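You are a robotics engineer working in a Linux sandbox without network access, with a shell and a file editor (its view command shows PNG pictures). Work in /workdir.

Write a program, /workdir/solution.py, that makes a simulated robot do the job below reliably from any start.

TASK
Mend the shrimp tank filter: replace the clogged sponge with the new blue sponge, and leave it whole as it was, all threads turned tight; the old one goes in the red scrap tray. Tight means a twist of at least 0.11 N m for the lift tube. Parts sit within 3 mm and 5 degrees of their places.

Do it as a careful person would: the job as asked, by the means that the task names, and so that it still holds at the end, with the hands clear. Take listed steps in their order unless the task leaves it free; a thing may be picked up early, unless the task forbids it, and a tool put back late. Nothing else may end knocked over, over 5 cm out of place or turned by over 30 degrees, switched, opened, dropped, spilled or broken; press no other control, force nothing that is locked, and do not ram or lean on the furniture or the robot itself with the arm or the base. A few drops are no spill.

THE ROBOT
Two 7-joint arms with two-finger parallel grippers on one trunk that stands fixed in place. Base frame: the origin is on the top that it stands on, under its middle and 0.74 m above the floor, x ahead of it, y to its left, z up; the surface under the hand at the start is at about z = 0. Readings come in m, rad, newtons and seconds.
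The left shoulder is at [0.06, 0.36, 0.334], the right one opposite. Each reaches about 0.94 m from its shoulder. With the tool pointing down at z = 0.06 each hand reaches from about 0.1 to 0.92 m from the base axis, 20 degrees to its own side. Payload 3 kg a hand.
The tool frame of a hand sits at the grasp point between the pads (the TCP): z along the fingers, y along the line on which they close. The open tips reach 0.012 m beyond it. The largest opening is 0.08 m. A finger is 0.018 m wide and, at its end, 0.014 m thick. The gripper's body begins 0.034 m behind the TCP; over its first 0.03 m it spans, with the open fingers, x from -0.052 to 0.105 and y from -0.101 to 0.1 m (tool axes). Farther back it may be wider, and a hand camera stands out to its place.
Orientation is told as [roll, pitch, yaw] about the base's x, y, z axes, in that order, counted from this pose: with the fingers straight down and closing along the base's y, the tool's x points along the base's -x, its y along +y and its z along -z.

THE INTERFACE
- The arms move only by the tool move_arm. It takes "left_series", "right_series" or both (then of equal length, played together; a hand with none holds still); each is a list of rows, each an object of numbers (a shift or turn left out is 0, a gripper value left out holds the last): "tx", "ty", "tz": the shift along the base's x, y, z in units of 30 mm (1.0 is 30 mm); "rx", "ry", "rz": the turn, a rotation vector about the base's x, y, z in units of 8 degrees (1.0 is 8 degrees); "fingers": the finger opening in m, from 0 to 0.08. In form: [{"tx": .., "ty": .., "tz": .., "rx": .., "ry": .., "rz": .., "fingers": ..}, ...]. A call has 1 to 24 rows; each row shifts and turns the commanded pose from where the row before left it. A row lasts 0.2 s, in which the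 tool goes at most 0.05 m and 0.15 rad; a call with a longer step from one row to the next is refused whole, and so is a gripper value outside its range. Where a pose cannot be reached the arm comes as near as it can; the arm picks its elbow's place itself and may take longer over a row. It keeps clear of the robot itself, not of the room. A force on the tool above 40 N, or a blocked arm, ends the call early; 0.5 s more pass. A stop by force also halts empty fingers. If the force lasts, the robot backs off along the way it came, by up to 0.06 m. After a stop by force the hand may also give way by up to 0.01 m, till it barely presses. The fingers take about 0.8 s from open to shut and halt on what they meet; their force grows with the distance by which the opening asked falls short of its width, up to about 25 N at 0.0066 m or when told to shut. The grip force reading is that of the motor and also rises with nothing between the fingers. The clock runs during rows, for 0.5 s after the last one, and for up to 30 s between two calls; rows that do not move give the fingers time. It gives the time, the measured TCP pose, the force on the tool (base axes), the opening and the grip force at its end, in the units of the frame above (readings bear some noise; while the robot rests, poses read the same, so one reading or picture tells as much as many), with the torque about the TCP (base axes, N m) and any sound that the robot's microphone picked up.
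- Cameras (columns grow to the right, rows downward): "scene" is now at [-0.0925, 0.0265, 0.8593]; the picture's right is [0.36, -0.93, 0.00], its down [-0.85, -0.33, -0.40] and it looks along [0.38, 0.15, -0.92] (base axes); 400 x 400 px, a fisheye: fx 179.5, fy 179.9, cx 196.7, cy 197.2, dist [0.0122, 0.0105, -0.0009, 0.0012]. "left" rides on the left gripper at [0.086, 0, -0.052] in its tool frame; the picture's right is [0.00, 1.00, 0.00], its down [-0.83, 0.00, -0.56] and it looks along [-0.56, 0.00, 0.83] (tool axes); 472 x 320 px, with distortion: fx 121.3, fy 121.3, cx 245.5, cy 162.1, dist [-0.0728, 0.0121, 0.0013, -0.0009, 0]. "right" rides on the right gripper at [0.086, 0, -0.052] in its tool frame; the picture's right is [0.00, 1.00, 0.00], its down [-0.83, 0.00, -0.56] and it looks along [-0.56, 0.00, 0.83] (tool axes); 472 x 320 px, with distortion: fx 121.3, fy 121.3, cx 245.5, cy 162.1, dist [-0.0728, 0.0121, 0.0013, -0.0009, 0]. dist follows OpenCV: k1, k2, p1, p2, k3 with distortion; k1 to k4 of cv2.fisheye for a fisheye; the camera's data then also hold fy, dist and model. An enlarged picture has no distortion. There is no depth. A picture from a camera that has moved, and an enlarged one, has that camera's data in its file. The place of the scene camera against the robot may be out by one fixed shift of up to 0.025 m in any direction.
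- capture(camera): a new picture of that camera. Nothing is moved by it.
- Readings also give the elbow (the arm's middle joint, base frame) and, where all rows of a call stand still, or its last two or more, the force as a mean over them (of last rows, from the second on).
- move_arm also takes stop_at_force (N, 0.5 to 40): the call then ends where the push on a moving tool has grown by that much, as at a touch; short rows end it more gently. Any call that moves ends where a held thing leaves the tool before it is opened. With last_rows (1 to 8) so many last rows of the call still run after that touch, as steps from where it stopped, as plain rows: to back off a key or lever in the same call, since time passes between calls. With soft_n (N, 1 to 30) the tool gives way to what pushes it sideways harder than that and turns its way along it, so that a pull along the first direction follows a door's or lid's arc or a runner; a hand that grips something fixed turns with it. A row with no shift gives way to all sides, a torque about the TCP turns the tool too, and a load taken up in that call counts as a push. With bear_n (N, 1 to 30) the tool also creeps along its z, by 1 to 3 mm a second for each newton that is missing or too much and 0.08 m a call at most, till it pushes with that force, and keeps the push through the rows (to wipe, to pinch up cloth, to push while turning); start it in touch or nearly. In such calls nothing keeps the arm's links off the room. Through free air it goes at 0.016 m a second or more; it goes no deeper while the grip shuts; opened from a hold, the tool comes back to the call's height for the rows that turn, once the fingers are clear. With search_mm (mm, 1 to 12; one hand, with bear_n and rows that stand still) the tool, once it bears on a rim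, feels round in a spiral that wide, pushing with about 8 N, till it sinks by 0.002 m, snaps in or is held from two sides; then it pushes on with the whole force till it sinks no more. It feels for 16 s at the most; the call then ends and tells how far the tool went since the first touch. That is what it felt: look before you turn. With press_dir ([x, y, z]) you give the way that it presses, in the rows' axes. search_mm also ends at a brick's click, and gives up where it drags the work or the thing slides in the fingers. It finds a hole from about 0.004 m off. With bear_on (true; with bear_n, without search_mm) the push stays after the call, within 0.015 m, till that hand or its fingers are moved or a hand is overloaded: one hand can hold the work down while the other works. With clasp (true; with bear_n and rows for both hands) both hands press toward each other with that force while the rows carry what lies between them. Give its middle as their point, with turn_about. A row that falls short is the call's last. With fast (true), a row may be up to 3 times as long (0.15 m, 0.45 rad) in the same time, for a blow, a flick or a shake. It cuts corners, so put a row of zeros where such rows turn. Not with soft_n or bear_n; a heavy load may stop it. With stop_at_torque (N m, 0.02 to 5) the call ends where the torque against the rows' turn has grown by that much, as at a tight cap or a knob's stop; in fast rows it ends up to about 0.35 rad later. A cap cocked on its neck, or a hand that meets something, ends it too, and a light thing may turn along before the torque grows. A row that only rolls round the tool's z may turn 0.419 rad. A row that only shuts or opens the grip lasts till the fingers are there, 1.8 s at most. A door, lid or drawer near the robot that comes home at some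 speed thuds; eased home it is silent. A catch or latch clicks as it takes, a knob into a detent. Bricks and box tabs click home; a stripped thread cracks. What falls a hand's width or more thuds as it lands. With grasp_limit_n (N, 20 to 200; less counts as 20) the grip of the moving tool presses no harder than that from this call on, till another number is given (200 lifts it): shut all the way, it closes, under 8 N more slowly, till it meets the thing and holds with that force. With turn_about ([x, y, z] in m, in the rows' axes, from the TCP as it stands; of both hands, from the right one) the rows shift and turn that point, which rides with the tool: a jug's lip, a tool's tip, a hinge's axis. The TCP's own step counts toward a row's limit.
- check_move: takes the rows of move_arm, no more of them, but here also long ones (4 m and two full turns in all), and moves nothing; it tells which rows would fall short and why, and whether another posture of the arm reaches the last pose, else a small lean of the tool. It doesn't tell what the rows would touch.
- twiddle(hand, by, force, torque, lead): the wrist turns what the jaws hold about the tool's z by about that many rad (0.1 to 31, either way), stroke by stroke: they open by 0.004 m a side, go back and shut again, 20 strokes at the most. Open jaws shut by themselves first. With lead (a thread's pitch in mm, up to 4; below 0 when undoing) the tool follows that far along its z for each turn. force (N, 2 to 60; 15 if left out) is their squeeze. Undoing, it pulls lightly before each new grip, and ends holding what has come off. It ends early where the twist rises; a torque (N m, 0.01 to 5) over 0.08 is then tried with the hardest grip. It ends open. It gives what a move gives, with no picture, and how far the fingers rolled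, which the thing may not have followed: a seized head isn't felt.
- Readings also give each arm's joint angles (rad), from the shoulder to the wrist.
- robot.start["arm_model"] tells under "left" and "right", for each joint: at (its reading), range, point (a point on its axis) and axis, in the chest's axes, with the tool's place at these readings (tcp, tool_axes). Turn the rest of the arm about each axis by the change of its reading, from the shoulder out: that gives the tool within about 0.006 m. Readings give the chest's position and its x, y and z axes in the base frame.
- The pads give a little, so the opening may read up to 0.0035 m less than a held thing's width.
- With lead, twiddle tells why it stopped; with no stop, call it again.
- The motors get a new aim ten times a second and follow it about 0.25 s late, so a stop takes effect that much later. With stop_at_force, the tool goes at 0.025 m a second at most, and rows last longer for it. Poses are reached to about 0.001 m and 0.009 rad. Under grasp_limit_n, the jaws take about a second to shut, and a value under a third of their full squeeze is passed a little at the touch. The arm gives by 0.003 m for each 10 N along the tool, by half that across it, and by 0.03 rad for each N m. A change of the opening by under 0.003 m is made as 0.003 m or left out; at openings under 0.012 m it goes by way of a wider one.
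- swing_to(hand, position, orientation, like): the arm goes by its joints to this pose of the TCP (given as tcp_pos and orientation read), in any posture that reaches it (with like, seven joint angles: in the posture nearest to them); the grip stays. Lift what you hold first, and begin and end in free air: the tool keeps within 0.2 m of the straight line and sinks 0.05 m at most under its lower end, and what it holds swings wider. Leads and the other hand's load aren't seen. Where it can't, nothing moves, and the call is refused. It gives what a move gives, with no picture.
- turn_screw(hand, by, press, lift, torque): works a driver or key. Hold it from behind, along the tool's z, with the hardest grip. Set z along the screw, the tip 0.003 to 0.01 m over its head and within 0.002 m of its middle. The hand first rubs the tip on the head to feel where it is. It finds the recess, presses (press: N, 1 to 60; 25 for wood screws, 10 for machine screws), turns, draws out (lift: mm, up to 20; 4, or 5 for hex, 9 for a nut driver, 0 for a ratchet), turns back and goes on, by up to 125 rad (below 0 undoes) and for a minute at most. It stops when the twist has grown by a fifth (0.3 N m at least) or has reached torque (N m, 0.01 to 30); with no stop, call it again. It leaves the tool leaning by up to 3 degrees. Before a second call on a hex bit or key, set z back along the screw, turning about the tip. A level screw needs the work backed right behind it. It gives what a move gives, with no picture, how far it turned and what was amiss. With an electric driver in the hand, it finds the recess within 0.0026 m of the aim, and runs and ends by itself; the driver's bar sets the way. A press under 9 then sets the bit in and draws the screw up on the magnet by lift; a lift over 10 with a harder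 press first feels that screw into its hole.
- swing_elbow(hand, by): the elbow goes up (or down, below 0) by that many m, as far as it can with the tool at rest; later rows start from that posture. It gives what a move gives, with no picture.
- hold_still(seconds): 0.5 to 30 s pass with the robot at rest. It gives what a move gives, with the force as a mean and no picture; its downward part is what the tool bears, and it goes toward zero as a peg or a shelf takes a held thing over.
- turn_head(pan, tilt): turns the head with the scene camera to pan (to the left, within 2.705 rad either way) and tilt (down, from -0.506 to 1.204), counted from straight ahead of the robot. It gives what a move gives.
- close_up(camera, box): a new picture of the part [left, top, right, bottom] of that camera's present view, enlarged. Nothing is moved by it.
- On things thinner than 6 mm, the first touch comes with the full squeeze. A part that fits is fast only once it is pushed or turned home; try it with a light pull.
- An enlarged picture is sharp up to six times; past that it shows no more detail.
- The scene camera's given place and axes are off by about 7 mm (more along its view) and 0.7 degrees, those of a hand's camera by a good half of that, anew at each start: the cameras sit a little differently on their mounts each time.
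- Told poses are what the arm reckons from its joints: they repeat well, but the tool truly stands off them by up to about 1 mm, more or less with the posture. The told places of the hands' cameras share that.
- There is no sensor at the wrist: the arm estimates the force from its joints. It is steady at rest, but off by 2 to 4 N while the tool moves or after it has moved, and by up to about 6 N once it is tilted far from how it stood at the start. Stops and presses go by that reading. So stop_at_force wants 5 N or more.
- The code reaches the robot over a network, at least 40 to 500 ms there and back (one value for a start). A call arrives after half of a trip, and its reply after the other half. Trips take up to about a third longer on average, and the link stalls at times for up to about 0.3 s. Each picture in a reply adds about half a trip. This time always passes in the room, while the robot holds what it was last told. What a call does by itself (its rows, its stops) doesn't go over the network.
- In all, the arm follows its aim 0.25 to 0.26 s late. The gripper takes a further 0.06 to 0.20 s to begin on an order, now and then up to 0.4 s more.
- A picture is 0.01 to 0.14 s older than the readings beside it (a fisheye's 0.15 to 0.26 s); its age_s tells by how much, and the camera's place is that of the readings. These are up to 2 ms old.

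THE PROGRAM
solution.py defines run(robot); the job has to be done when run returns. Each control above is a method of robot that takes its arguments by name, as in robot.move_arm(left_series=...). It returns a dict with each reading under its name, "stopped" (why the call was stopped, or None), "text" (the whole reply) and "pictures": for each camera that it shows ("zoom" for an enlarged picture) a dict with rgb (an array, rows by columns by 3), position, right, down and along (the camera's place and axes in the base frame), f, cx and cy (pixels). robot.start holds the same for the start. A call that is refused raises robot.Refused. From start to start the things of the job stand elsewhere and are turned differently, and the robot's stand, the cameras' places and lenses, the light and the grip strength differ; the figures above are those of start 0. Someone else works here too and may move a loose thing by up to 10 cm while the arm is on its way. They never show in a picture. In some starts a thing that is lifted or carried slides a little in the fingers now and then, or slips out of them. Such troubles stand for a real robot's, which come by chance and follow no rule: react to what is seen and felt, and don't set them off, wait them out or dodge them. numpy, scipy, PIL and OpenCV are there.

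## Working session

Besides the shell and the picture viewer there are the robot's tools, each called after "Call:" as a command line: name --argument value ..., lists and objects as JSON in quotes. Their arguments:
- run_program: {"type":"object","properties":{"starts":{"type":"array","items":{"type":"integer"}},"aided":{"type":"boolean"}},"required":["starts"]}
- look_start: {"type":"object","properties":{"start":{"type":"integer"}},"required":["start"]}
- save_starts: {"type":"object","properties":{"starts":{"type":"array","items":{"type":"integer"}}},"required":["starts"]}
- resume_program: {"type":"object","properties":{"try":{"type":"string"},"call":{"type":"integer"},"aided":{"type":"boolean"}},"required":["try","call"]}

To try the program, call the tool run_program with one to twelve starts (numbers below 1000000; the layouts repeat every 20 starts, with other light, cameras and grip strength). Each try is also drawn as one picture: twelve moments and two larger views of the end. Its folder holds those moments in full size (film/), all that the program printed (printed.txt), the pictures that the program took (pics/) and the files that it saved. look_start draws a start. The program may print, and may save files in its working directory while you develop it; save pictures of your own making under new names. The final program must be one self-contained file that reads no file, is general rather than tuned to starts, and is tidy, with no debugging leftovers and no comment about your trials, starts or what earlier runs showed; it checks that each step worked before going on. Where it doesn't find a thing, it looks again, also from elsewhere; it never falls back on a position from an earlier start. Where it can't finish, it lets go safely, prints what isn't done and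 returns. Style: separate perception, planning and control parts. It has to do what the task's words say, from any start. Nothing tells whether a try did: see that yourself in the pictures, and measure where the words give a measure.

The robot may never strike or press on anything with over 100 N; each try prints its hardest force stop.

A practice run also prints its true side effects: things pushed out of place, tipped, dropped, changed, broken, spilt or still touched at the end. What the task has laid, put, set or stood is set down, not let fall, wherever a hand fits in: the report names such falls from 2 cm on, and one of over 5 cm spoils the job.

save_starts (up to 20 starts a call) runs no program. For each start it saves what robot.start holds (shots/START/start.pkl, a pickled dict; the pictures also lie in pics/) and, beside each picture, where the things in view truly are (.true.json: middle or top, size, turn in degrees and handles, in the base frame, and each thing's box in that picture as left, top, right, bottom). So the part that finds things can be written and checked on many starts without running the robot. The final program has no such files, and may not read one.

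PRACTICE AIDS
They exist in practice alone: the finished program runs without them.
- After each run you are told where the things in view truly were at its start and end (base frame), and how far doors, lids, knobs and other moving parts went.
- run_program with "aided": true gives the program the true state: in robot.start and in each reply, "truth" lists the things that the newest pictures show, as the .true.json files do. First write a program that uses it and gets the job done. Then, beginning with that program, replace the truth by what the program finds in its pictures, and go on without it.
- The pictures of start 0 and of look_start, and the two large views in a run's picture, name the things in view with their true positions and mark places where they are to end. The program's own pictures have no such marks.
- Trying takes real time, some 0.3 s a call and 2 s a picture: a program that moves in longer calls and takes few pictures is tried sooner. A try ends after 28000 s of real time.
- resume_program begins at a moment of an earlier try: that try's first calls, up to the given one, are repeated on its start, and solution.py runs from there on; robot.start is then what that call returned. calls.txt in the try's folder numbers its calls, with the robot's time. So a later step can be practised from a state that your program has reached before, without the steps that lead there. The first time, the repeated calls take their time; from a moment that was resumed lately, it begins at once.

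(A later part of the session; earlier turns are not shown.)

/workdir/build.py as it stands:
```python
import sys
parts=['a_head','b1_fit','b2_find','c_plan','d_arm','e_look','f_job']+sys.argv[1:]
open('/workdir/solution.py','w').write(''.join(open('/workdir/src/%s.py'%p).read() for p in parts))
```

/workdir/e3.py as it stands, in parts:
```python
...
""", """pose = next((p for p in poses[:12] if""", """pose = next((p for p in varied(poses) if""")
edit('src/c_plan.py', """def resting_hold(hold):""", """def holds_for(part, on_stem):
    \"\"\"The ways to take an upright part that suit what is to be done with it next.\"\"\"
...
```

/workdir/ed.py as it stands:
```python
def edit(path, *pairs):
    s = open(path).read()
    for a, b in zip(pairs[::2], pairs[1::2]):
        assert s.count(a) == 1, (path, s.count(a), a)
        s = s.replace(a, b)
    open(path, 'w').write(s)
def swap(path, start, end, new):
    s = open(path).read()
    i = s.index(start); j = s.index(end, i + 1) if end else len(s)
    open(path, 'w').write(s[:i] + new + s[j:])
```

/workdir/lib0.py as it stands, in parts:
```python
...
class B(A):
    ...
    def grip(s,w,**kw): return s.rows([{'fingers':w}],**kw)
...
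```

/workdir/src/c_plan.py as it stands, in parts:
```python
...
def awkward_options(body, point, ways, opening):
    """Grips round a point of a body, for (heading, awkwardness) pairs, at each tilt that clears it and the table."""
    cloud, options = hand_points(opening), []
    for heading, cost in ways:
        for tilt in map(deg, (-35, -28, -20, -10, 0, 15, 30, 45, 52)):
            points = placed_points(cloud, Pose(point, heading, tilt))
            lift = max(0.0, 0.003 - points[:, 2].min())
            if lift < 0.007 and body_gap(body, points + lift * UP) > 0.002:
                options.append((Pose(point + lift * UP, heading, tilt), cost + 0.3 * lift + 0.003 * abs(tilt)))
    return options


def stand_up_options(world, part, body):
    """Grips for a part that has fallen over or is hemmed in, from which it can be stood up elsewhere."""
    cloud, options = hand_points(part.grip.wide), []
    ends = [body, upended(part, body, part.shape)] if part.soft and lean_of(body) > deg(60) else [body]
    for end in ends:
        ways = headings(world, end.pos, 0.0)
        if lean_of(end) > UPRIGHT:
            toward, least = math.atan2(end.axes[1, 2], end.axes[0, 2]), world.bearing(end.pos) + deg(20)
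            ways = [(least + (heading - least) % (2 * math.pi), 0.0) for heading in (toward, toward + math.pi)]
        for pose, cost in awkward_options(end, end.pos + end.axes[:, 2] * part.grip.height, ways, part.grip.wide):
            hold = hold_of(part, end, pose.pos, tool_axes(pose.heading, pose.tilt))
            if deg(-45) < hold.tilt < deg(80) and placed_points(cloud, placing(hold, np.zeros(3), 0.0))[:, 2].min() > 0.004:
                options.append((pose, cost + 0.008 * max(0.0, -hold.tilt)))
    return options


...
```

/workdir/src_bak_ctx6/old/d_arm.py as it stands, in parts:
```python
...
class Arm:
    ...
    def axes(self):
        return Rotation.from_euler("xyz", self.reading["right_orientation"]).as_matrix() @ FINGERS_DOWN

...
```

```bash
cd /workdir && python3 - <<'EOF'
from ed import *
edit('src/c_plan.py', "(-35, -28, -20, -10, 0, 15, 30, 45, 52)", "(-38, -33, -27, -20, -10, 0, 15, 30, 45, 52)",
"""        for pose, cost in awkward_options(end, end.pos + end.axes[:, 2] * part.grip.height, ways, part.grip.wide):
""", """        point = end.pos + end.axes[:, 2] * (part.grip.height + (0.004 if part.soft else 0.0))
        for pose, cost in awkward_options(end, point, ways, part.grip.wide):
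""")
EOF
python3 build.py z_dev x_drop && python3 t_plan2.py | tail -4 | cut -c1-220
```

```text
blue sponge 0.2 2/4(114,-33) d246/264 | 4/4(159,-33) d249/271 | 4/4(24,-33) d249/273 | 2/4(69,-33) d244/264 | 2/4(114,-33) d246/264 | 4/4(159,-33) d250/273 | 4/4(24,-33) d250/272 | 2/4(69,-33) d247/264 0.0 0.6
white sponge 0.07 0/2 d52/290 | 0/2 d51/290 | 1/2(195,-38) d50/290 | 1/2(240,-38) d51/290 | 0/2 d51/290 | 0/2 d51/290 | 1/2(195,-38) d50/290 | 1/2(240,-38) d51/290 0.0 0.3
white sponge 0.1 1/2(287,-38) d111/290 | 1/2(151,-38) d111/290 | 1/2(197,-38) d113/290 | 1/2(242,-38) d114/290 | 1/2(287,-38) d113/290 | 1/2(151,-38) d113/290 | 1/2(197,-38) d113/290 | 1/2(242,-38) d111/290 0.0 0.4
white sponge 0.2 1/2(113,-38) d266/290 | 2/2(159,-38) d267/290 | 2/2(205,-38) d266/290 | 1/2(68,-38) d266/290 | 1/2(113,-38) d266/290 | 2/2(159,-38) d266/290 | 2/2(205,-38) d267/290 | 1/2(68,-38) d266/290 0.0 0.7
```

Call:
run_program --starts '[46,47,49,50,51,52,53,54]' --aided true

```text
start 46: the program ran to its end; ended at 363 s after 331 calls; force stops 0; side effects: none; picture: runs/026_start46/film.png
truly, at the start (base frame, m): sponge filter foot middle [0.17, 0.21, 0.068], turned 22.0 degrees; filter stone basket middle [0.17, 0.21, 0.032], turned 22.0 degrees; blue sponge middle [0.266, 0.066, 0.018], turned 84.0 degrees; white sponge middle [0.17, 0.21, 0.093], turned 22.0 degrees; filter top plate middle [0.17, 0.21, 0.114], turned 22.0 degrees; lift tube middle [0.17, 0.21, 0.157], turned 22.0 degrees; clogged sponge middle [0.17, 0.21, 0.062], turned 22.0 degrees; filter scrap top [0.41, -0.043, 0.004], turned -46.0 degrees; sponge filter leaflet middle [0.262, 0.446, 0.133], turned -56.0 degrees; red scrap tray middle [0.41, -0.043, 0.015], turned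 -46.0 degrees
truly, at the end (base frame, m): sponge filter foot middle [0.17, 0.209, 0.068], turned 22.0 degrees; filter stone basket middle [0.17, 0.209, 0.032], turned 22.0 degrees; blue sponge middle [0.17, 0.21, 0.062], turned 92.0 degrees; white sponge middle [0.181, 0.06, 0.028], turned -139.0 degrees; filter top plate middle [0.225, 0.123, 0.008], turned 109.0 degrees; lift tube middle [0.157, 0.005, 0.014], turned -152.0 degrees; clogged sponge middle [0.395, -0.032, 0.022], turned 11.0 degrees; filter scrap top [0.41, -0.043, 0.004], turned -46.0 degrees; sponge filter leaflet middle [0.262, 0.446, 0.133], turned -56.0 degrees; red scrap tray middle [0.41, -0.043, 0.015], turned -46.0 degrees
undone ['the white sponge is not in its place', 'the top plate is not in its place', 'the lift tube is not in its place', 'the lift tube is not tightened over the new sponge'] | park@117:the lift tube has slipped from the h | park@146:the top plate has slipped from the h | park@189:the white sponge has slipped from th | scrap@236:something has been moved | scrap@261:something has been moved | take@321:there is no way to the white sponge | take@323:there is no way to the white sponge | take@325:there is no way to the white sponge | take@327:there is no way to the white sponge | take@329:there is no way to the white sponge

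start 47: the program ran to its end; ended at 392 s after 309 calls; force stops 0; side effects: none; picture: runs/026_start47/film.png
truly, at the start (base frame, m): sponge filter foot middle [0.303, 0.168, 0.068], turned -113.0 degrees; filter stone basket middle [0.303, 0.168, 0.032], turned -113.0 degrees; blue sponge middle [0.252, -0.001, 0.018], turned -67.0 degrees; white sponge middle [0.303, 0.168, 0.093], turned -113.0 degrees; filter top plate middle [0.303, 0.168, 0.114], turned -113.0 degrees; lift tube middle [0.303, 0.168, 0.157], turned -113.0 degrees; clogged sponge middle [0.303, 0.168, 0.062], turned -113.0 degrees; filter scrap top [0.522, -0.07, 0.004], turned -39.0 degrees; sponge filter leaflet middle [0.416, 0.407, 0.133], turned -30.0 degrees; red scrap tray middle [0.522, -0.07, 0.015], turned -39.0 degrees
truly, at the end (base frame, m): 
undone ['the top plate is not in its place', 'the lift tube is not in its place', 'the lift tube is not tightened over the new sponge'] | park@145:the top plate has slipped from the h | take@299:there is no way to the top plate | take@301:there is no way to the top plate | take@303:there is no way to the top plate | take@305:there is no way to the top plate | take@307:there is no way to the top plate | take@309:there is no way to the top plate

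start 49: the program ran to its end; ended at 370 s after 314 calls; force stops 0; side effects: filter worn is still touched; filter worn was dropped, not set down; picture: runs/026_start49/film.png
truly, at the start (base frame, m): sponge filter foot middle [0.262, 0.288, 0.068], turned -70.0 degrees; filter stone basket middle [0.262, 0.288, 0.032], turned -70.0 degrees; blue sponge middle [0.344, 0.126, 0.018], turned 167.0 degrees; white sponge middle [0.262, 0.288, 0.093], turned -70.0 degrees; filter top plate middle [0.262, 0.288, 0.114], turned -70.0 degrees; lift tube middle [0.262, 0.288, 0.157], turned -70.0 degrees; clogged sponge middle [0.262, 0.288, 0.062], turned -70.0 degrees; filter scrap top [0.374, -0.089, 0.004], turned 54.0 degrees; sponge filter leaflet middle [0.437, 0.411, 0.133], turned -50.0 degrees; red scrap tray middle [0.374, -0.089, 0.015], turned 54.0 degrees
truly, at the end (base frame, m): sponge filter foot middle [0.262, 0.288, 0.068], turned -70.0 degrees; filter stone basket middle [0.262, 0.288, 0.032], turned -70.0 degrees; blue sponge middle [0.344, 0.126, 0.018], turned 167.0 degrees; white sponge middle [0.466, 0.089, 0.013], turned -65.0 degrees; filter top plate middle [0.271, 0.03, 0.008], turned -61.0 degrees; lift tube middle [0.18, 0.15, 0.035], turned 163.0 degrees; clogged sponge middle [0.23, 0.11, 0.037], turned -124.0 degrees; filter scrap top [0.374, -0.089, 0.004], turned 54.0 degrees; red scrap tray middle [0.374, -0.089, 0.015], turned 54.0 degrees; sponge filter leaflet middle [0.437, 0.411, 0.133], turned -50.0 degrees
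undone ['the clogged sponge is not in the scrap tray', 'the blue sponge is not in its place', 'the white sponge is not in its place', 'the top plate is not in its place', 'the lift tube is not in its place', 'the lift tube is not tightened over the new sponge'] | scrap@213:the clogged sponge has slipped from | take@235:the clogged sponge has slipped from  | take@253:the clogged sponge has slipped from  | take@272:the clogged sponge has slipped from  | take@293:the clogged sponge has slipped from  | take@314:the clogged sponge has slipped from

start 50: the program ran to its end; ended at 314 s after 305 calls; force stops 0; side effects: none; picture: runs/026_start50/film.png
truly, at the start (base frame, m): sponge filter foot middle [0.291, 0.142, 0.068], turned -5.0 degrees; filter stone basket middle [0.291, 0.142, 0.032], turned -5.0 degrees; blue sponge middle [0.441, 0.052, 0.018], turned 44.0 degrees; white sponge middle [0.291, 0.142, 0.093], turned -5.0 degrees; filter top plate middle [0.291, 0.142, 0.114], turned -5.0 degrees; lift tube middle [0.291, 0.142, 0.157], turned -5.0 degrees; clogged sponge middle [0.291, 0.142, 0.062], turned -5.0 degrees; filter scrap top [0.422, -0.125, 0.004], turned -73.0 degrees; sponge filter leaflet middle [0.409, 0.404, 0.133], turned -55.0 degrees; red scrap tray middle [0.422, -0.125, 0.015], turned -73.0 degrees
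truly, at the end (base frame, m): 
undone ['the white sponge is not in its place', 'the top plate is not in its place', 'the lift tube is not in its place', 'the lift tube is not tightened over the new sponge'] | park@114:the lift tube has slipped from the h | park@151:the top plate has slipped from the h | park@193:the white sponge has slipped from th | take@287:the white sponge is not where it was | take@295:there is no way to the white sponge | take@297:there is no way to the white sponge | take@299:there is no way to the white sponge | take@301:there is no way to the white sponge | take@303:there is no way to the white sponge | take@305:there is no way to the white sponge

start 51: the program ran to its end; ended at 705 s after 529 calls; force stops 0; side effects: none; picture: runs/026_start51/film.png
truly, at the start (base frame, m): sponge filter foot middle [0.251, 0.334, 0.068], turned -82.0 degrees; filter stone basket middle [0.251, 0.334, 0.032], turned -82.0 degrees; blue sponge middle [0.413, 0.115, 0.018], turned -44.0 degrees; white sponge middle [0.251, 0.334, 0.093], turned -82.0 degrees; filter top plate middle [0.251, 0.334, 0.114], turned -82.0 degrees; lift tube middle [0.251, 0.334, 0.157], turned -82.0 degrees; clogged sponge middle [0.251, 0.334, 0.062], turned -82.0 degrees; filter scrap top [0.392, -0.063, 0.004], turned 8.0 degrees; sponge filter leaflet middle [0.466, 0.429, 0.133], turned -49.0 degrees; red scrap tray middle [0.392, -0.063, 0.015], turned 8.0 degrees
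truly, at the end (base frame, m): sponge filter foot middle [0.249, 0.329, 0.068], turned -82.0 degrees; filter stone basket middle [0.248, 0.329, 0.032], turned -82.0 degrees; blue sponge middle [0.249, 0.329, 0.062], turned -21.0 degrees; white sponge middle [0.249, 0.329, 0.093], turned -87.0 degrees; filter top plate middle [0.249, 0.33, 0.114], turned -82.0 degrees; lift tube middle [0.249, 0.329, 0.157], turned -151.0 degrees; clogged sponge middle [0.39, -0.064, 0.022], turned -136.0 degrees; filter scrap top [0.392, -0.063, 0.004], turned 8.0 degrees; red scrap tray middle [0.392, -0.063, 0.015], turned 8.0 degrees; sponge filter leaflet middle [0.466, 0.429, 0.133], turned -49.0 degrees
undone [] | park@105:the lift tube has slipped from the h

start 52: the program ran to its end; ended at 1032 s after 866 calls; force stops 0; side effects: filter plate on the floor; picture: runs/026_start52/film.png
truly, at the start (base frame, m): sponge filter foot middle [0.339, 0.285, 0.068], turned -52.0 degrees; filter stone basket middle [0.339, 0.285, 0.032], turned -52.0 degrees; blue sponge middle [0.33, 0.056, 0.018], turned -66.0 degrees; white sponge middle [0.339, 0.285, 0.093], turned -52.0 degrees; filter top plate middle [0.339, 0.285, 0.114], turned -52.0 degrees; lift tube middle [0.339, 0.285, 0.157], turned -52.0 degrees; clogged sponge middle [0.339, 0.285, 0.062], turned -52.0 degrees; filter scrap top [0.556, 0.073, 0.004], turned -36.0 degrees; sponge filter leaflet middle [0.526, 0.391, 0.133], turned -46.0 degrees; red scrap tray middle [0.556, 0.073, 0.015], turned -36.0 degrees
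truly, at the end (base frame, m): sponge filter foot middle [0.337, 0.283, 0.068], turned -51.0 degrees; filter stone basket middle [0.337, 0.283, 0.032], turned -51.0 degrees; blue sponge middle [0.337, 0.283, 0.062], turned -77.0 degrees; white sponge middle [0.337, 0.283, 0.093], turned 58.0 degrees; filter top plate middle [1.659, -0.655, -0.732], turned 129.0 degrees; lift tube middle [0.283, 0.211, 0.014], turned -68.0 degrees; clogged sponge middle [0.545, 0.073, 0.022], turned -31.0 degrees; filter scrap top [0.556, 0.073, 0.004], turned -36.0 degrees; sponge filter leaflet middle [0.526, 0.391, 0.133], turned -46.0 degrees; red scrap tray middle [0.556, 0.073, 0.015], turned -36.0 degrees
undone ['the top plate is not in its place', 'the lift tube is not in its place', 'the lift tube is not tightened over the new sponge'] | park@116:the lift tube has slipped from the h | park@146:the top plate has slipped from the h | take@193:the white sponge has slipped from th | take@231:the white sponge has slipped from th | take@278:the white sponge has slipped from th | take@338:something has been moved | search@388:not everything is to be seen | search@438:not everything is to be seen | search@490:not everything is to be seen | take@529:the clogged sponge clings to the ste

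start 53: the program ran to its end; ended at 562 s after 395 calls; force stops 0; side effects: filter tube on the floor; picture: runs/026_start53/film.png
truly, at the start (base frame, m): sponge filter foot middle [0.125, 0.144, 0.068], turned -25.0 degrees; filter stone basket middle [0.125, 0.144, 0.032], turned -25.0 degrees; blue sponge middle [0.179, -0.027, 0.018], turned -87.0 degrees; white sponge middle [0.125, 0.144, 0.093], turned -25.0 degrees; filter top plate middle [0.125, 0.144, 0.114], turned -25.0 degrees; lift tube middle [0.125, 0.144, 0.157], turned -25.0 degrees; clogged sponge middle [0.125, 0.144, 0.062], turned -25.0 degrees; filter scrap top [0.41, 0.026, 0.004], turned 141.0 degrees; sponge filter leaflet middle [0.404, 0.312, 0.133], turned -46.0 degrees; red scrap tray middle [0.41, 0.026, 0.015], turned 141.0 degrees
truly, at the end (base frame, m): sponge filter foot middle [0.126, 0.144, 0.068], turned -25.0 degrees; filter stone basket middle [0.126, 0.144, 0.032], turned -25.0 degrees; blue sponge middle [0.179, -0.027, 0.018], turned -87.0 degrees; white sponge middle [0.125, 0.145, 0.093], turned -29.0 degrees; filter top plate middle [0.125, 0.144, 0.114], turned -26.0 degrees; lift tube middle [-0.124, -0.778, -0.726], turned -7.0 degrees; clogged sponge middle [0.125, 0.144, 0.062], turned -25.0 degrees; filter scrap top [0.41, 0.026, 0.004], turned 141.0 degrees; red scrap tray middle [0.41, 0.026, 0.015], turned 141.0 degrees; sponge filter leaflet middle [0.404, 0.312, 0.133], turned -46.0 degrees
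undone ['the clogged sponge is not in the scrap tray', 'the blue sponge is not in its place', 'the lift tube is not in its place', 'the lift tube is not tightened over the new sponge'] | park@120:the lift tube has slipped from the h | search@167:not everything is to be seen | search@213:not everything is to be seen | search@259:not everything is to be seen | search@303:not everything is to be seen | search@349:not everything is to be seen | search@395:not everything is to be seen

start 54: the program ran to its end; ended at 436 s after 411 calls; force stops 0; side effects: filter worn is still touched; filter worn was dropped, not set down; picture: runs/026_start54/film.png
truly, at the start (base frame, m): sponge filter foot middle [0.145, 0.167, 0.068], turned -63.0 degrees; filter stone basket middle [0.145, 0.167, 0.032], turned -63.0 degrees; blue sponge middle [0.398, 0.133, 0.018], turned -95.0 degrees; white sponge middle [0.145, 0.167, 0.093], turned -63.0 degrees; filter top plate middle [0.145, 0.167, 0.114], turned -63.0 degrees; lift tube middle [0.145, 0.167, 0.157], turned -63.0 degrees; clogged sponge middle [0.145, 0.167, 0.062], turned -63.0 degrees; filter scrap top [0.438, -0.059, 0.004], turned -48.0 degrees; sponge filter leaflet middle [0.434, 0.411, 0.133], turned -44.0 degrees; red scrap tray middle [0.438, -0.059, 0.015], turned -48.0 degrees
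truly, at the end (base frame, m): sponge filter foot middle [0.146, 0.165, 0.068], turned -66.0 degrees; filter stone basket middle [0.146, 0.164, 0.032], turned -66.0 degrees; blue sponge middle [0.398, 0.133, 0.018], turned -95.0 degrees; white sponge middle [0.284, 0.105, 0.013], turned -108.0 degrees; filter top plate middle [0.295, 0.225, 0.008], turned -76.0 degrees; lift tube middle [0.287, -0.07, 0.014], turned 110.0 degrees; clogged sponge middle [0.216, 0.177, 0.046], turned -161.0 degrees; filter scrap top [0.438, -0.059, 0.004], turned -48.0 degrees; sponge filter leaflet middle [0.434, 0.411, 0.133], turned -44.0 degrees; red scrap tray middle [0.438, -0.059, 0.015], turned -48.0 degrees
undone ['the clogged sponge is not in the scrap tray', 'the blue sponge is not in its place', 'the white sponge is not in its place', 'the top plate is not in its place', 'the lift tube is not in its place', 'the lift tube is not tightened over the new sponge'] | park@118:the lift tube has slipped from the h | take@184:the white sponge has slipped from th | take@210:the white sponge has slipped from th | scrap@300:the clogged sponge has slipped from | take@326:the clogged sponge has slipped from  | take@337:the clogged sponge has moved | take@352:the clogged sponge has slipped from  | take@373:the clogged sponge has slipped from  | take@392:the clogged sponge has slipped from  | take@411:the clogged sponge has slipped from
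```

```bash
cd /workdir && for s in 46 47 49 50 51 52 53 54; do echo "-- $s"; grep -E "DROP" runs/026_start$s/trace.txt | cut -c1-150; done; echo; sed -n '/DROP clogged/,$p' runs/026_start49/trace.txt | cut -c1-170 | head -44
```

```text
-- 46
 116  137.3   == DROP lift tube at [150.7 140.    0. ] r 0.072 [[0.158, 0.005, 0.014] y-152 t96]
 145  171.7   == DROP top plate at [217.1 116.4   0. ] r 0.104 [[0.225, 0.123, 0.008] y109 t180]
 188  210.9   == DROP white sponge at [262.2  33.2   0. ] r 0.198 [[0.181, 0.06, 0.028] y-139 t90]
-- 47
 144  188.2   == DROP top plate at [265.5   4.5   0. ] r 0.168 [[0.284, -0.014, 0.015] y-123 t143]
-- 49
 212  262.6   == DROP clogged sponge at [288.2 124.    0. ] r 0.166 [[0.23, 0.111, 0.018] y-127 t180]
-- 50
 113  129.1   == DROP lift tube at [227.3  25.5   0. ] r 0.132 [[0.216, -0.03, 0.035] y-35 t0]
 150  163.2   == DROP top plate at [329.4  30.4   0. ] r 0.117 [[0.32, 0.032, 0.153] y108 t100]
 192  201.7   == DROP white sponge at [255.6  13.4   0. ] r 0.133 [[0.291, 0.142, 0.093] y-5 t0]
-- 51
-- 52
 115  146.4   == DROP lift tube at [349.5 167.4   0. ] r 0.117 [[0.296, 0.167, 0.014] y109 t96]
 145  184.8   == DROP top plate at [321.6 133.7   0. ] r 0.151 [[1.659, -0.655, -0.732] y128 t179]
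 783  942.6  == DROP white sponge at [312.7 104.8   0. ] r 0.180 [[0.28, 0.142, 0.013] y62 t180]
-- 53
 119  181.7   == DROP lift tube at [194.7  85.    0. ] r 0.091 [[-0.124, -0.778, -0.726] y-7 t96]
-- 54
 117  135.3   == DROP lift tube at [321.6  60.4   0. ] r 0.206 [[0.287, -0.07, 0.014] y110 t96]
 299  321.2   == DROP clogged sponge at [217.1 159.5   0. ] r 0.071 [[0.209, 0.175, 0.028] y-156 t151]

 212  262.6   == DROP clogged sponge at [288.2 124.    0. ] r 0.166 [[0.23, 0.111, 0.018] y-127 t180]
 213  262.6    fit_held 0.14 lean 84.9 
 213  262.6    fit_held 0.19 lean 94.5 {'wide': True}
 213  262.6  !! Setback('the clogged sponge has slipped from the hand')
 213  262.6 PRINT Setback: the clogged sponge has slipped from the hand.
 213  262.6 == back_off 
 215  265.3 == search 
 219  267.2   match_on_stem clogged sponge score 0.29 z 0.0410 err [ 31.1 179.9  41. ] tilt 0/180
 219  267.2   match_on_stem clogged sponge score 0.09 z 0.1166 err [ 33.5 176.  116.6] tilt 0/180
 219  267.2   match_on_stem clogged sponge score 0.07 z 0.1307 err [ 30.2 180.6 130.7] tilt 0/180
 223  270.8   match_part clogged sponge score 0.90 err [-0.6  0.9 -0. ] tilt 0/180
 223  270.8 == take clogged sponge 
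 225  274.8  approach rel 110 tilt 0 at [229.4 111.9  21. ]
 228  275.9  match_part clogged sponge score 0.76 err [-0.7  0.  -0. ] tilt 0/180
 232  281.4  match_part clogged sponge score 0.59 err [-0.1  0.  -0. ] tilt 0/180
 235  284.6   fit_held 0.60 lean 1.9 
 235  284.6   fit_held 0.60 lean 1.9 {'wide': True}
 235  284.6  !! Setback('the clogged sponge has slipped from the hand')
 235  284.6 PRINT Setback: the clogged sponge has slipped from the hand.
 235  284.6 == back_off 
 237  288.5 == search 
 241  290.8   match_part clogged sponge score 0.77 err [-0.5  0.4 -0. ] tilt 0/180
 241  290.8 == take clogged sponge 
 243  294.6  approach rel 110 tilt 0 at [229.5 111.4  21. ]
 246  295.7  match_part clogged sponge score 0.75 err [-0.3  0.1 -0. ] tilt 0/180
 250  300.8  match_part clogged sponge score 0.63 err [-0.1  0.1 -0. ] tilt 0/180
 253  303.9   fit_held 0.57 lean 1.7 
 253  303.9   fit_held 0.57 lean 1.7 {'wide': True}
 253  303.9  !! Setback('the clogged sponge has slipped from the hand')
 253  303.9 PRINT Setback: the clogged sponge has slipped from the hand.
 253  303.9 == back_off 
 255  307.8 == search 
 259  310.1   match_part clogged sponge score 0.77 err [-1.   0.5 -0. ] tilt 0/180
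 259  310.1 == take clogged sponge 
 261  314.2  approach rel 110 tilt 0 at [229.  110.5  21. ]
 264  315.3  match_part clogged sponge score 0.76 err [-1.3  0.3 -0. ] tilt 0/180
 269  321.7  match_part clogged sponge score 0.62 err [-1.   0.2 -0. ] tilt 0/180
 272  324.9   fit_held 0.58 lean 1.9 
 272  324.9   fit_held 0.58 lean 1.9 {'wide': True}
 272  324.9  !! Setback('the clogged sponge has slipped from the hand')
 272  324.9 PRINT Setback: the clogged sponge has slipped from the hand.
 272  324.9 == back_off 
 274  328.9 == search 
 278  331.2   match_part clogged sponge score 0.79 err [-0.8 -0.2 -0. ] tilt 0/180
```

```bash
cd /workdir && sed -n '/== take lift tube/,/== mount lift/p' runs/026_start51/trace.txt | cut -c1-170 | head -50; tail -32 runs/026_start47/trace.txt | cut -c1-150 | head -14; grep -A8 "DROP top" runs/026_start47/trace.txt | cut -c1-150 | head -3;  grep "match_part.*\(plate\|upturned\)" runs/026_start4[67]/trace.txt runs/026_start50/trace.txt | cut -c1-150
```

```text
 322  405.1 == take lift tube 
 322  405.1  approach None
 322  405.1  == drag_clear
 326  411.7   approach rel 102 tilt 0 at [335.6 239.2  15. ]
 329  413.0   match_part lift tube score 0.85 err [-0.4  0.4 -0.4] tilt 96/96
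 333  418.8   match_part lift tube score 0.83 err [-0.4  0.3  0.2] tilt 96/96
 338  427.6   approach rel 90 tilt 0 at [299.9 180.1  17. ]
 341  433.2 == search 
 345  436.0   match_part lift tube score 0.84 err [-0.3  0.2 -0.9] tilt 96/96
 345  436.0 == take lift tube 
 348  444.9  approach rel 270 tilt -20 at [310.5 177.8  17.4]
 351  446.2  match_part lift tube score 0.88 err [-0.3  0.4 -0.4] tilt 96/96
 357  453.8  match_part lift tube score 0.82 err [0.2 0.1 0.1] tilt 96/96
 360  457.1   fit_held 0.86 lean 95.9 
 360  457.1  check_hold lift tube d[-44.5   0.   32.8] tilt 75.9 op 0.0199 f38.0 err [ 0.5 -0.3  0.5] tilt 96/96
 361  457.1   fit_held 0.85 lean 96.0 
 361  457.1  check_hold lift tube d[-44.6   0.   32.7] tilt 75.9 op 0.0199 f38.0 err [ 0.4 -0.2  0.4] tilt 96/96
 361  457.1 == park lift tube
 366  468.2  approach rel 90 tilt 76 at [303.6 178.4  47. ]
 368  468.2   fit_held 0.88 lean 0.9 
 368  468.2  check_hold lift tube d[-44.2   0.   32.1] tilt 75.9 op 0.0199 f37.8 err [-0.7 -0.2 -0.1] tilt 0/0
 371  474.1  STOP move_arm {'stop_at_force': 6} stopped in row 8 (right hand): the force on the tool changed by as much as was asked; the commanded pose now l [0.3053, 0.
 374  477.3  match_part lift tube score 0.93 err [-0.1  0.5 -0. ] tilt 0/0
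 374  477.3 == take lift tube 
 378  483.7  approach rel 90 tilt 0 at [301.9 179.5  48. ]
 381  484.7  match_part lift tube score 0.91 err [-0.4  0.3 -0. ] tilt 0/0
 386  490.9  match_part lift tube score 0.88 err [ 1.  -0.4  0. ] tilt 0/0
 389  493.9   fit_held 0.87 lean 0.3 
 389  493.9  check_hold lift tube d[0.4 0.  0.3] tilt -0.2 op 0.0210 f38.2 err [-0.  -0.   0.5] tilt 0/0
 390  493.9   fit_held 0.87 lean 0.2 
 390  493.9  check_hold lift tube d[0.4 0.  0.1] tilt -0.2 op 0.0210 f38.2 err [-0.1 -0.   0.3] tilt 0/0
 390  493.9 == mount lift tube
 301  383.6  !! Setback('there is no way to the top plate')
 301  383.6 PRINT Setback: there is no way to the top plate.
 301  383.6 == back_off 
 303  385.7 == take upturned 
 303  385.7  approach None
 303  385.7  == drag_clear
 303  385.7   approach None
 303  385.7  !! Setback('there is no way to the top plate')
 303  385.7 PRINT Setback: there is no way to the top plate.
 303  385.7 == back_off 
 305  387.8 == take upturned 
 305  387.8  approach None
 305  387.8  == drag_clear
 305  387.8   approach None
 144  188.2   == DROP top plate at [265.5   4.5   0. ] r 0.168 [[0.284, -0.014, 0.015] y-123 t143]
 145  188.2    fit_held 0.05 lean 98.6 
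 145  188.2    fit_held 0.25 lean 67.7 {'wide': True}
runs/026_start46/trace.txt: 156  180.2   match_part top plate score 0.45 err [-190.9 -254.9   14.6] tilt 35/180
runs/026_start46/trace.txt: 157  180.2   match_part upturned score 0.36 err [-179.  -233.     6.4] tilt 30/180
runs/026_start46/trace.txt: 158  180.2   match_part top plate score 0.64 err [-4.7  3.5 12.8] tilt 17/180
runs/026_start46/trace.txt: 159  180.2   match_part upturned score 0.86 err [ 0.5 -0.3  0. ] tilt 0/180
runs/026_start47/trace.txt: 155  199.1   match_part top plate score 0.64 err [ 659.1 -148.1   12.2] tilt 90/143
runs/026_start47/trace.txt: 156  199.1   match_part upturned score 0.65 err [ 659.7 -152.7   12.2] tilt 90/143
runs/026_start50/trace.txt: 161  172.1   match_part top plate score 0.72 err [  76.6   -4.7 -129.8] tilt 91/100
runs/026_start50/trace.txt: 162  172.1   match_part upturned score 0.88 err [  79.1   -7.7 -145. ] tilt 0/100
```

```bash
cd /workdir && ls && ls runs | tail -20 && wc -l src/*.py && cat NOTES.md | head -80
```

```text
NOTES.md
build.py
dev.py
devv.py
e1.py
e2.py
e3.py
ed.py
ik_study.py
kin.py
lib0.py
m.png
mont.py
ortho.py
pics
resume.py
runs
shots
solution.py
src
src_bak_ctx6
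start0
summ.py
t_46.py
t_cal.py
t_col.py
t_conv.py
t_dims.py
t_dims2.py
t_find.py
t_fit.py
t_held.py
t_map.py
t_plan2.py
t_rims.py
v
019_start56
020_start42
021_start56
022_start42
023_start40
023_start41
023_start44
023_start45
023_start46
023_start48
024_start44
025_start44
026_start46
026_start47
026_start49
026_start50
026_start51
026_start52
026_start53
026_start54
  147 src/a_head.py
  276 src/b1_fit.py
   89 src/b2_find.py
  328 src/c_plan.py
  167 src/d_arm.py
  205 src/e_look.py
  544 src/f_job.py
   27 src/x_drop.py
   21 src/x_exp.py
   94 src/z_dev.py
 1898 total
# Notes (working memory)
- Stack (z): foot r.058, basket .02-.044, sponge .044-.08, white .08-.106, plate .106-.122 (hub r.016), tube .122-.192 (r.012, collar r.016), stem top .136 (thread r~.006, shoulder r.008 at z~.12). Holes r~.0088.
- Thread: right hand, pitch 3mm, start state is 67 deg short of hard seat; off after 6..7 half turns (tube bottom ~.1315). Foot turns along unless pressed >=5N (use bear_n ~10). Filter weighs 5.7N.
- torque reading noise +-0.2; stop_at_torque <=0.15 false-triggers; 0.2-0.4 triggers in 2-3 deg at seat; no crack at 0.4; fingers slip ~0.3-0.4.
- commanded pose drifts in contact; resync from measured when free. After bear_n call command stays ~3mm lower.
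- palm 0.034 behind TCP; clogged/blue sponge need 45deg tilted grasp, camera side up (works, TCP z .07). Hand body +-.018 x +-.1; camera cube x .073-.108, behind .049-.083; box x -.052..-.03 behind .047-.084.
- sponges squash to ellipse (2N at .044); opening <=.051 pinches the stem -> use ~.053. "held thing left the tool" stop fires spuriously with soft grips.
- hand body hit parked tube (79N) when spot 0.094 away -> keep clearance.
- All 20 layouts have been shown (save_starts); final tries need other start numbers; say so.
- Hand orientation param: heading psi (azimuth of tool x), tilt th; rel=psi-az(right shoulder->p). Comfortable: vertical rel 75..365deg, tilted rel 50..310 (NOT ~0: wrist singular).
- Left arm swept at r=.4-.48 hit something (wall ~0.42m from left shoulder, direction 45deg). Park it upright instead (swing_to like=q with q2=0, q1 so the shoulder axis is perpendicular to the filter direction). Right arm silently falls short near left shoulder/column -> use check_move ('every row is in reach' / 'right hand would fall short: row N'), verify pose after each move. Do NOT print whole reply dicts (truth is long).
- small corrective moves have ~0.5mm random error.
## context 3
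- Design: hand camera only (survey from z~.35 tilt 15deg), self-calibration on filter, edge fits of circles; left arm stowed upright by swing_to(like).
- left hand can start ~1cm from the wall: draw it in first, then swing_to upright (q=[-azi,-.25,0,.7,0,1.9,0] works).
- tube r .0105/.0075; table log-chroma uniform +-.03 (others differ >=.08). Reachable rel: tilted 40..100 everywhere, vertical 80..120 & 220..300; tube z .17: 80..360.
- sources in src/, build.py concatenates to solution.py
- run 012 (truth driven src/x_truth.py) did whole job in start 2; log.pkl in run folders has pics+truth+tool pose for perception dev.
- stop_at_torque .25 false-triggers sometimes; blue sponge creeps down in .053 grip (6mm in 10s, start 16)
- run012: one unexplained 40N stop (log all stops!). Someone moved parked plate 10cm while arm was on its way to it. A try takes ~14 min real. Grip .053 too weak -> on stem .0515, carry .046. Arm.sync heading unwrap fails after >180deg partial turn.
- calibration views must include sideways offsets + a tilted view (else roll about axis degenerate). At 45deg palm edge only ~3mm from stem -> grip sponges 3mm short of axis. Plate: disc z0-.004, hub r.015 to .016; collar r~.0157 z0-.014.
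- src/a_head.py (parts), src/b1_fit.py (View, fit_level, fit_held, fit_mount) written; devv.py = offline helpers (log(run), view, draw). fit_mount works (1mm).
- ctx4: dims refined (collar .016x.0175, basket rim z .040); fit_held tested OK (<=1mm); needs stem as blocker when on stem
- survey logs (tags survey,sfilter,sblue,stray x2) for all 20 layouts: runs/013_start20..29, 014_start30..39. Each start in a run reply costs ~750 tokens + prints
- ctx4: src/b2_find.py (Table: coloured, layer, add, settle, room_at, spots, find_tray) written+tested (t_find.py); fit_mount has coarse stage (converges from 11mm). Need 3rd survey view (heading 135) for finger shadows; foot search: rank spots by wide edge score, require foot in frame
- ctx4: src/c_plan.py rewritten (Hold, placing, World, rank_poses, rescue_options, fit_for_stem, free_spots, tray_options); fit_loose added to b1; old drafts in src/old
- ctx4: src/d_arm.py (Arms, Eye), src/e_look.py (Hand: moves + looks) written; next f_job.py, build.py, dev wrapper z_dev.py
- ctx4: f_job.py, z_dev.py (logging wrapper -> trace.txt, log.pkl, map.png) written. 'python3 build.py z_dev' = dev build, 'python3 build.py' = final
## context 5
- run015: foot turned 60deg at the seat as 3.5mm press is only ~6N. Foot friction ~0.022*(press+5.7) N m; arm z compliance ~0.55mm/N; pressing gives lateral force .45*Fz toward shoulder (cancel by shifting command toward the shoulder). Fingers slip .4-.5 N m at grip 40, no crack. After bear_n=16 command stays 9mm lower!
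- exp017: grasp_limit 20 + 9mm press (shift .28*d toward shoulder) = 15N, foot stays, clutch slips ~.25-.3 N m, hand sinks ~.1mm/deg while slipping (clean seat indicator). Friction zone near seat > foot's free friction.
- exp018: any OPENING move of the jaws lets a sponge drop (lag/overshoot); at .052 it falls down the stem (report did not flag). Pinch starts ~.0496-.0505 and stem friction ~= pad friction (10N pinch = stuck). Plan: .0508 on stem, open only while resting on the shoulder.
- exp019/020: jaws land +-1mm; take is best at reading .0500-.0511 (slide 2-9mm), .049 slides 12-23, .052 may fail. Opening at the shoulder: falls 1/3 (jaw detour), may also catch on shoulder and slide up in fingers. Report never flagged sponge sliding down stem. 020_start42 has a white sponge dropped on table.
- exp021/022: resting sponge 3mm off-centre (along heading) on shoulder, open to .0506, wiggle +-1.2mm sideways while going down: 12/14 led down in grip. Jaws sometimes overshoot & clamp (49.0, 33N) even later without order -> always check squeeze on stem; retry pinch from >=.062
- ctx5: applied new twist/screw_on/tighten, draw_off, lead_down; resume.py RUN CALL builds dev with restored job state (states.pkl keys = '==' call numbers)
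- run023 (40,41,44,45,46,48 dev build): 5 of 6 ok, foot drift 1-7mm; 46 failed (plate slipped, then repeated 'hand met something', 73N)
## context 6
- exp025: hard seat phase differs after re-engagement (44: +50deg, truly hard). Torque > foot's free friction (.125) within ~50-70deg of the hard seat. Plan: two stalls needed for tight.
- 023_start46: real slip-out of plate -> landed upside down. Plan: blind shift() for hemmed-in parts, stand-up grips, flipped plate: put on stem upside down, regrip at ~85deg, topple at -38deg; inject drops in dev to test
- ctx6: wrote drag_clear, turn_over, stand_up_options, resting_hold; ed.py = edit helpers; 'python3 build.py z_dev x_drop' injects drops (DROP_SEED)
```

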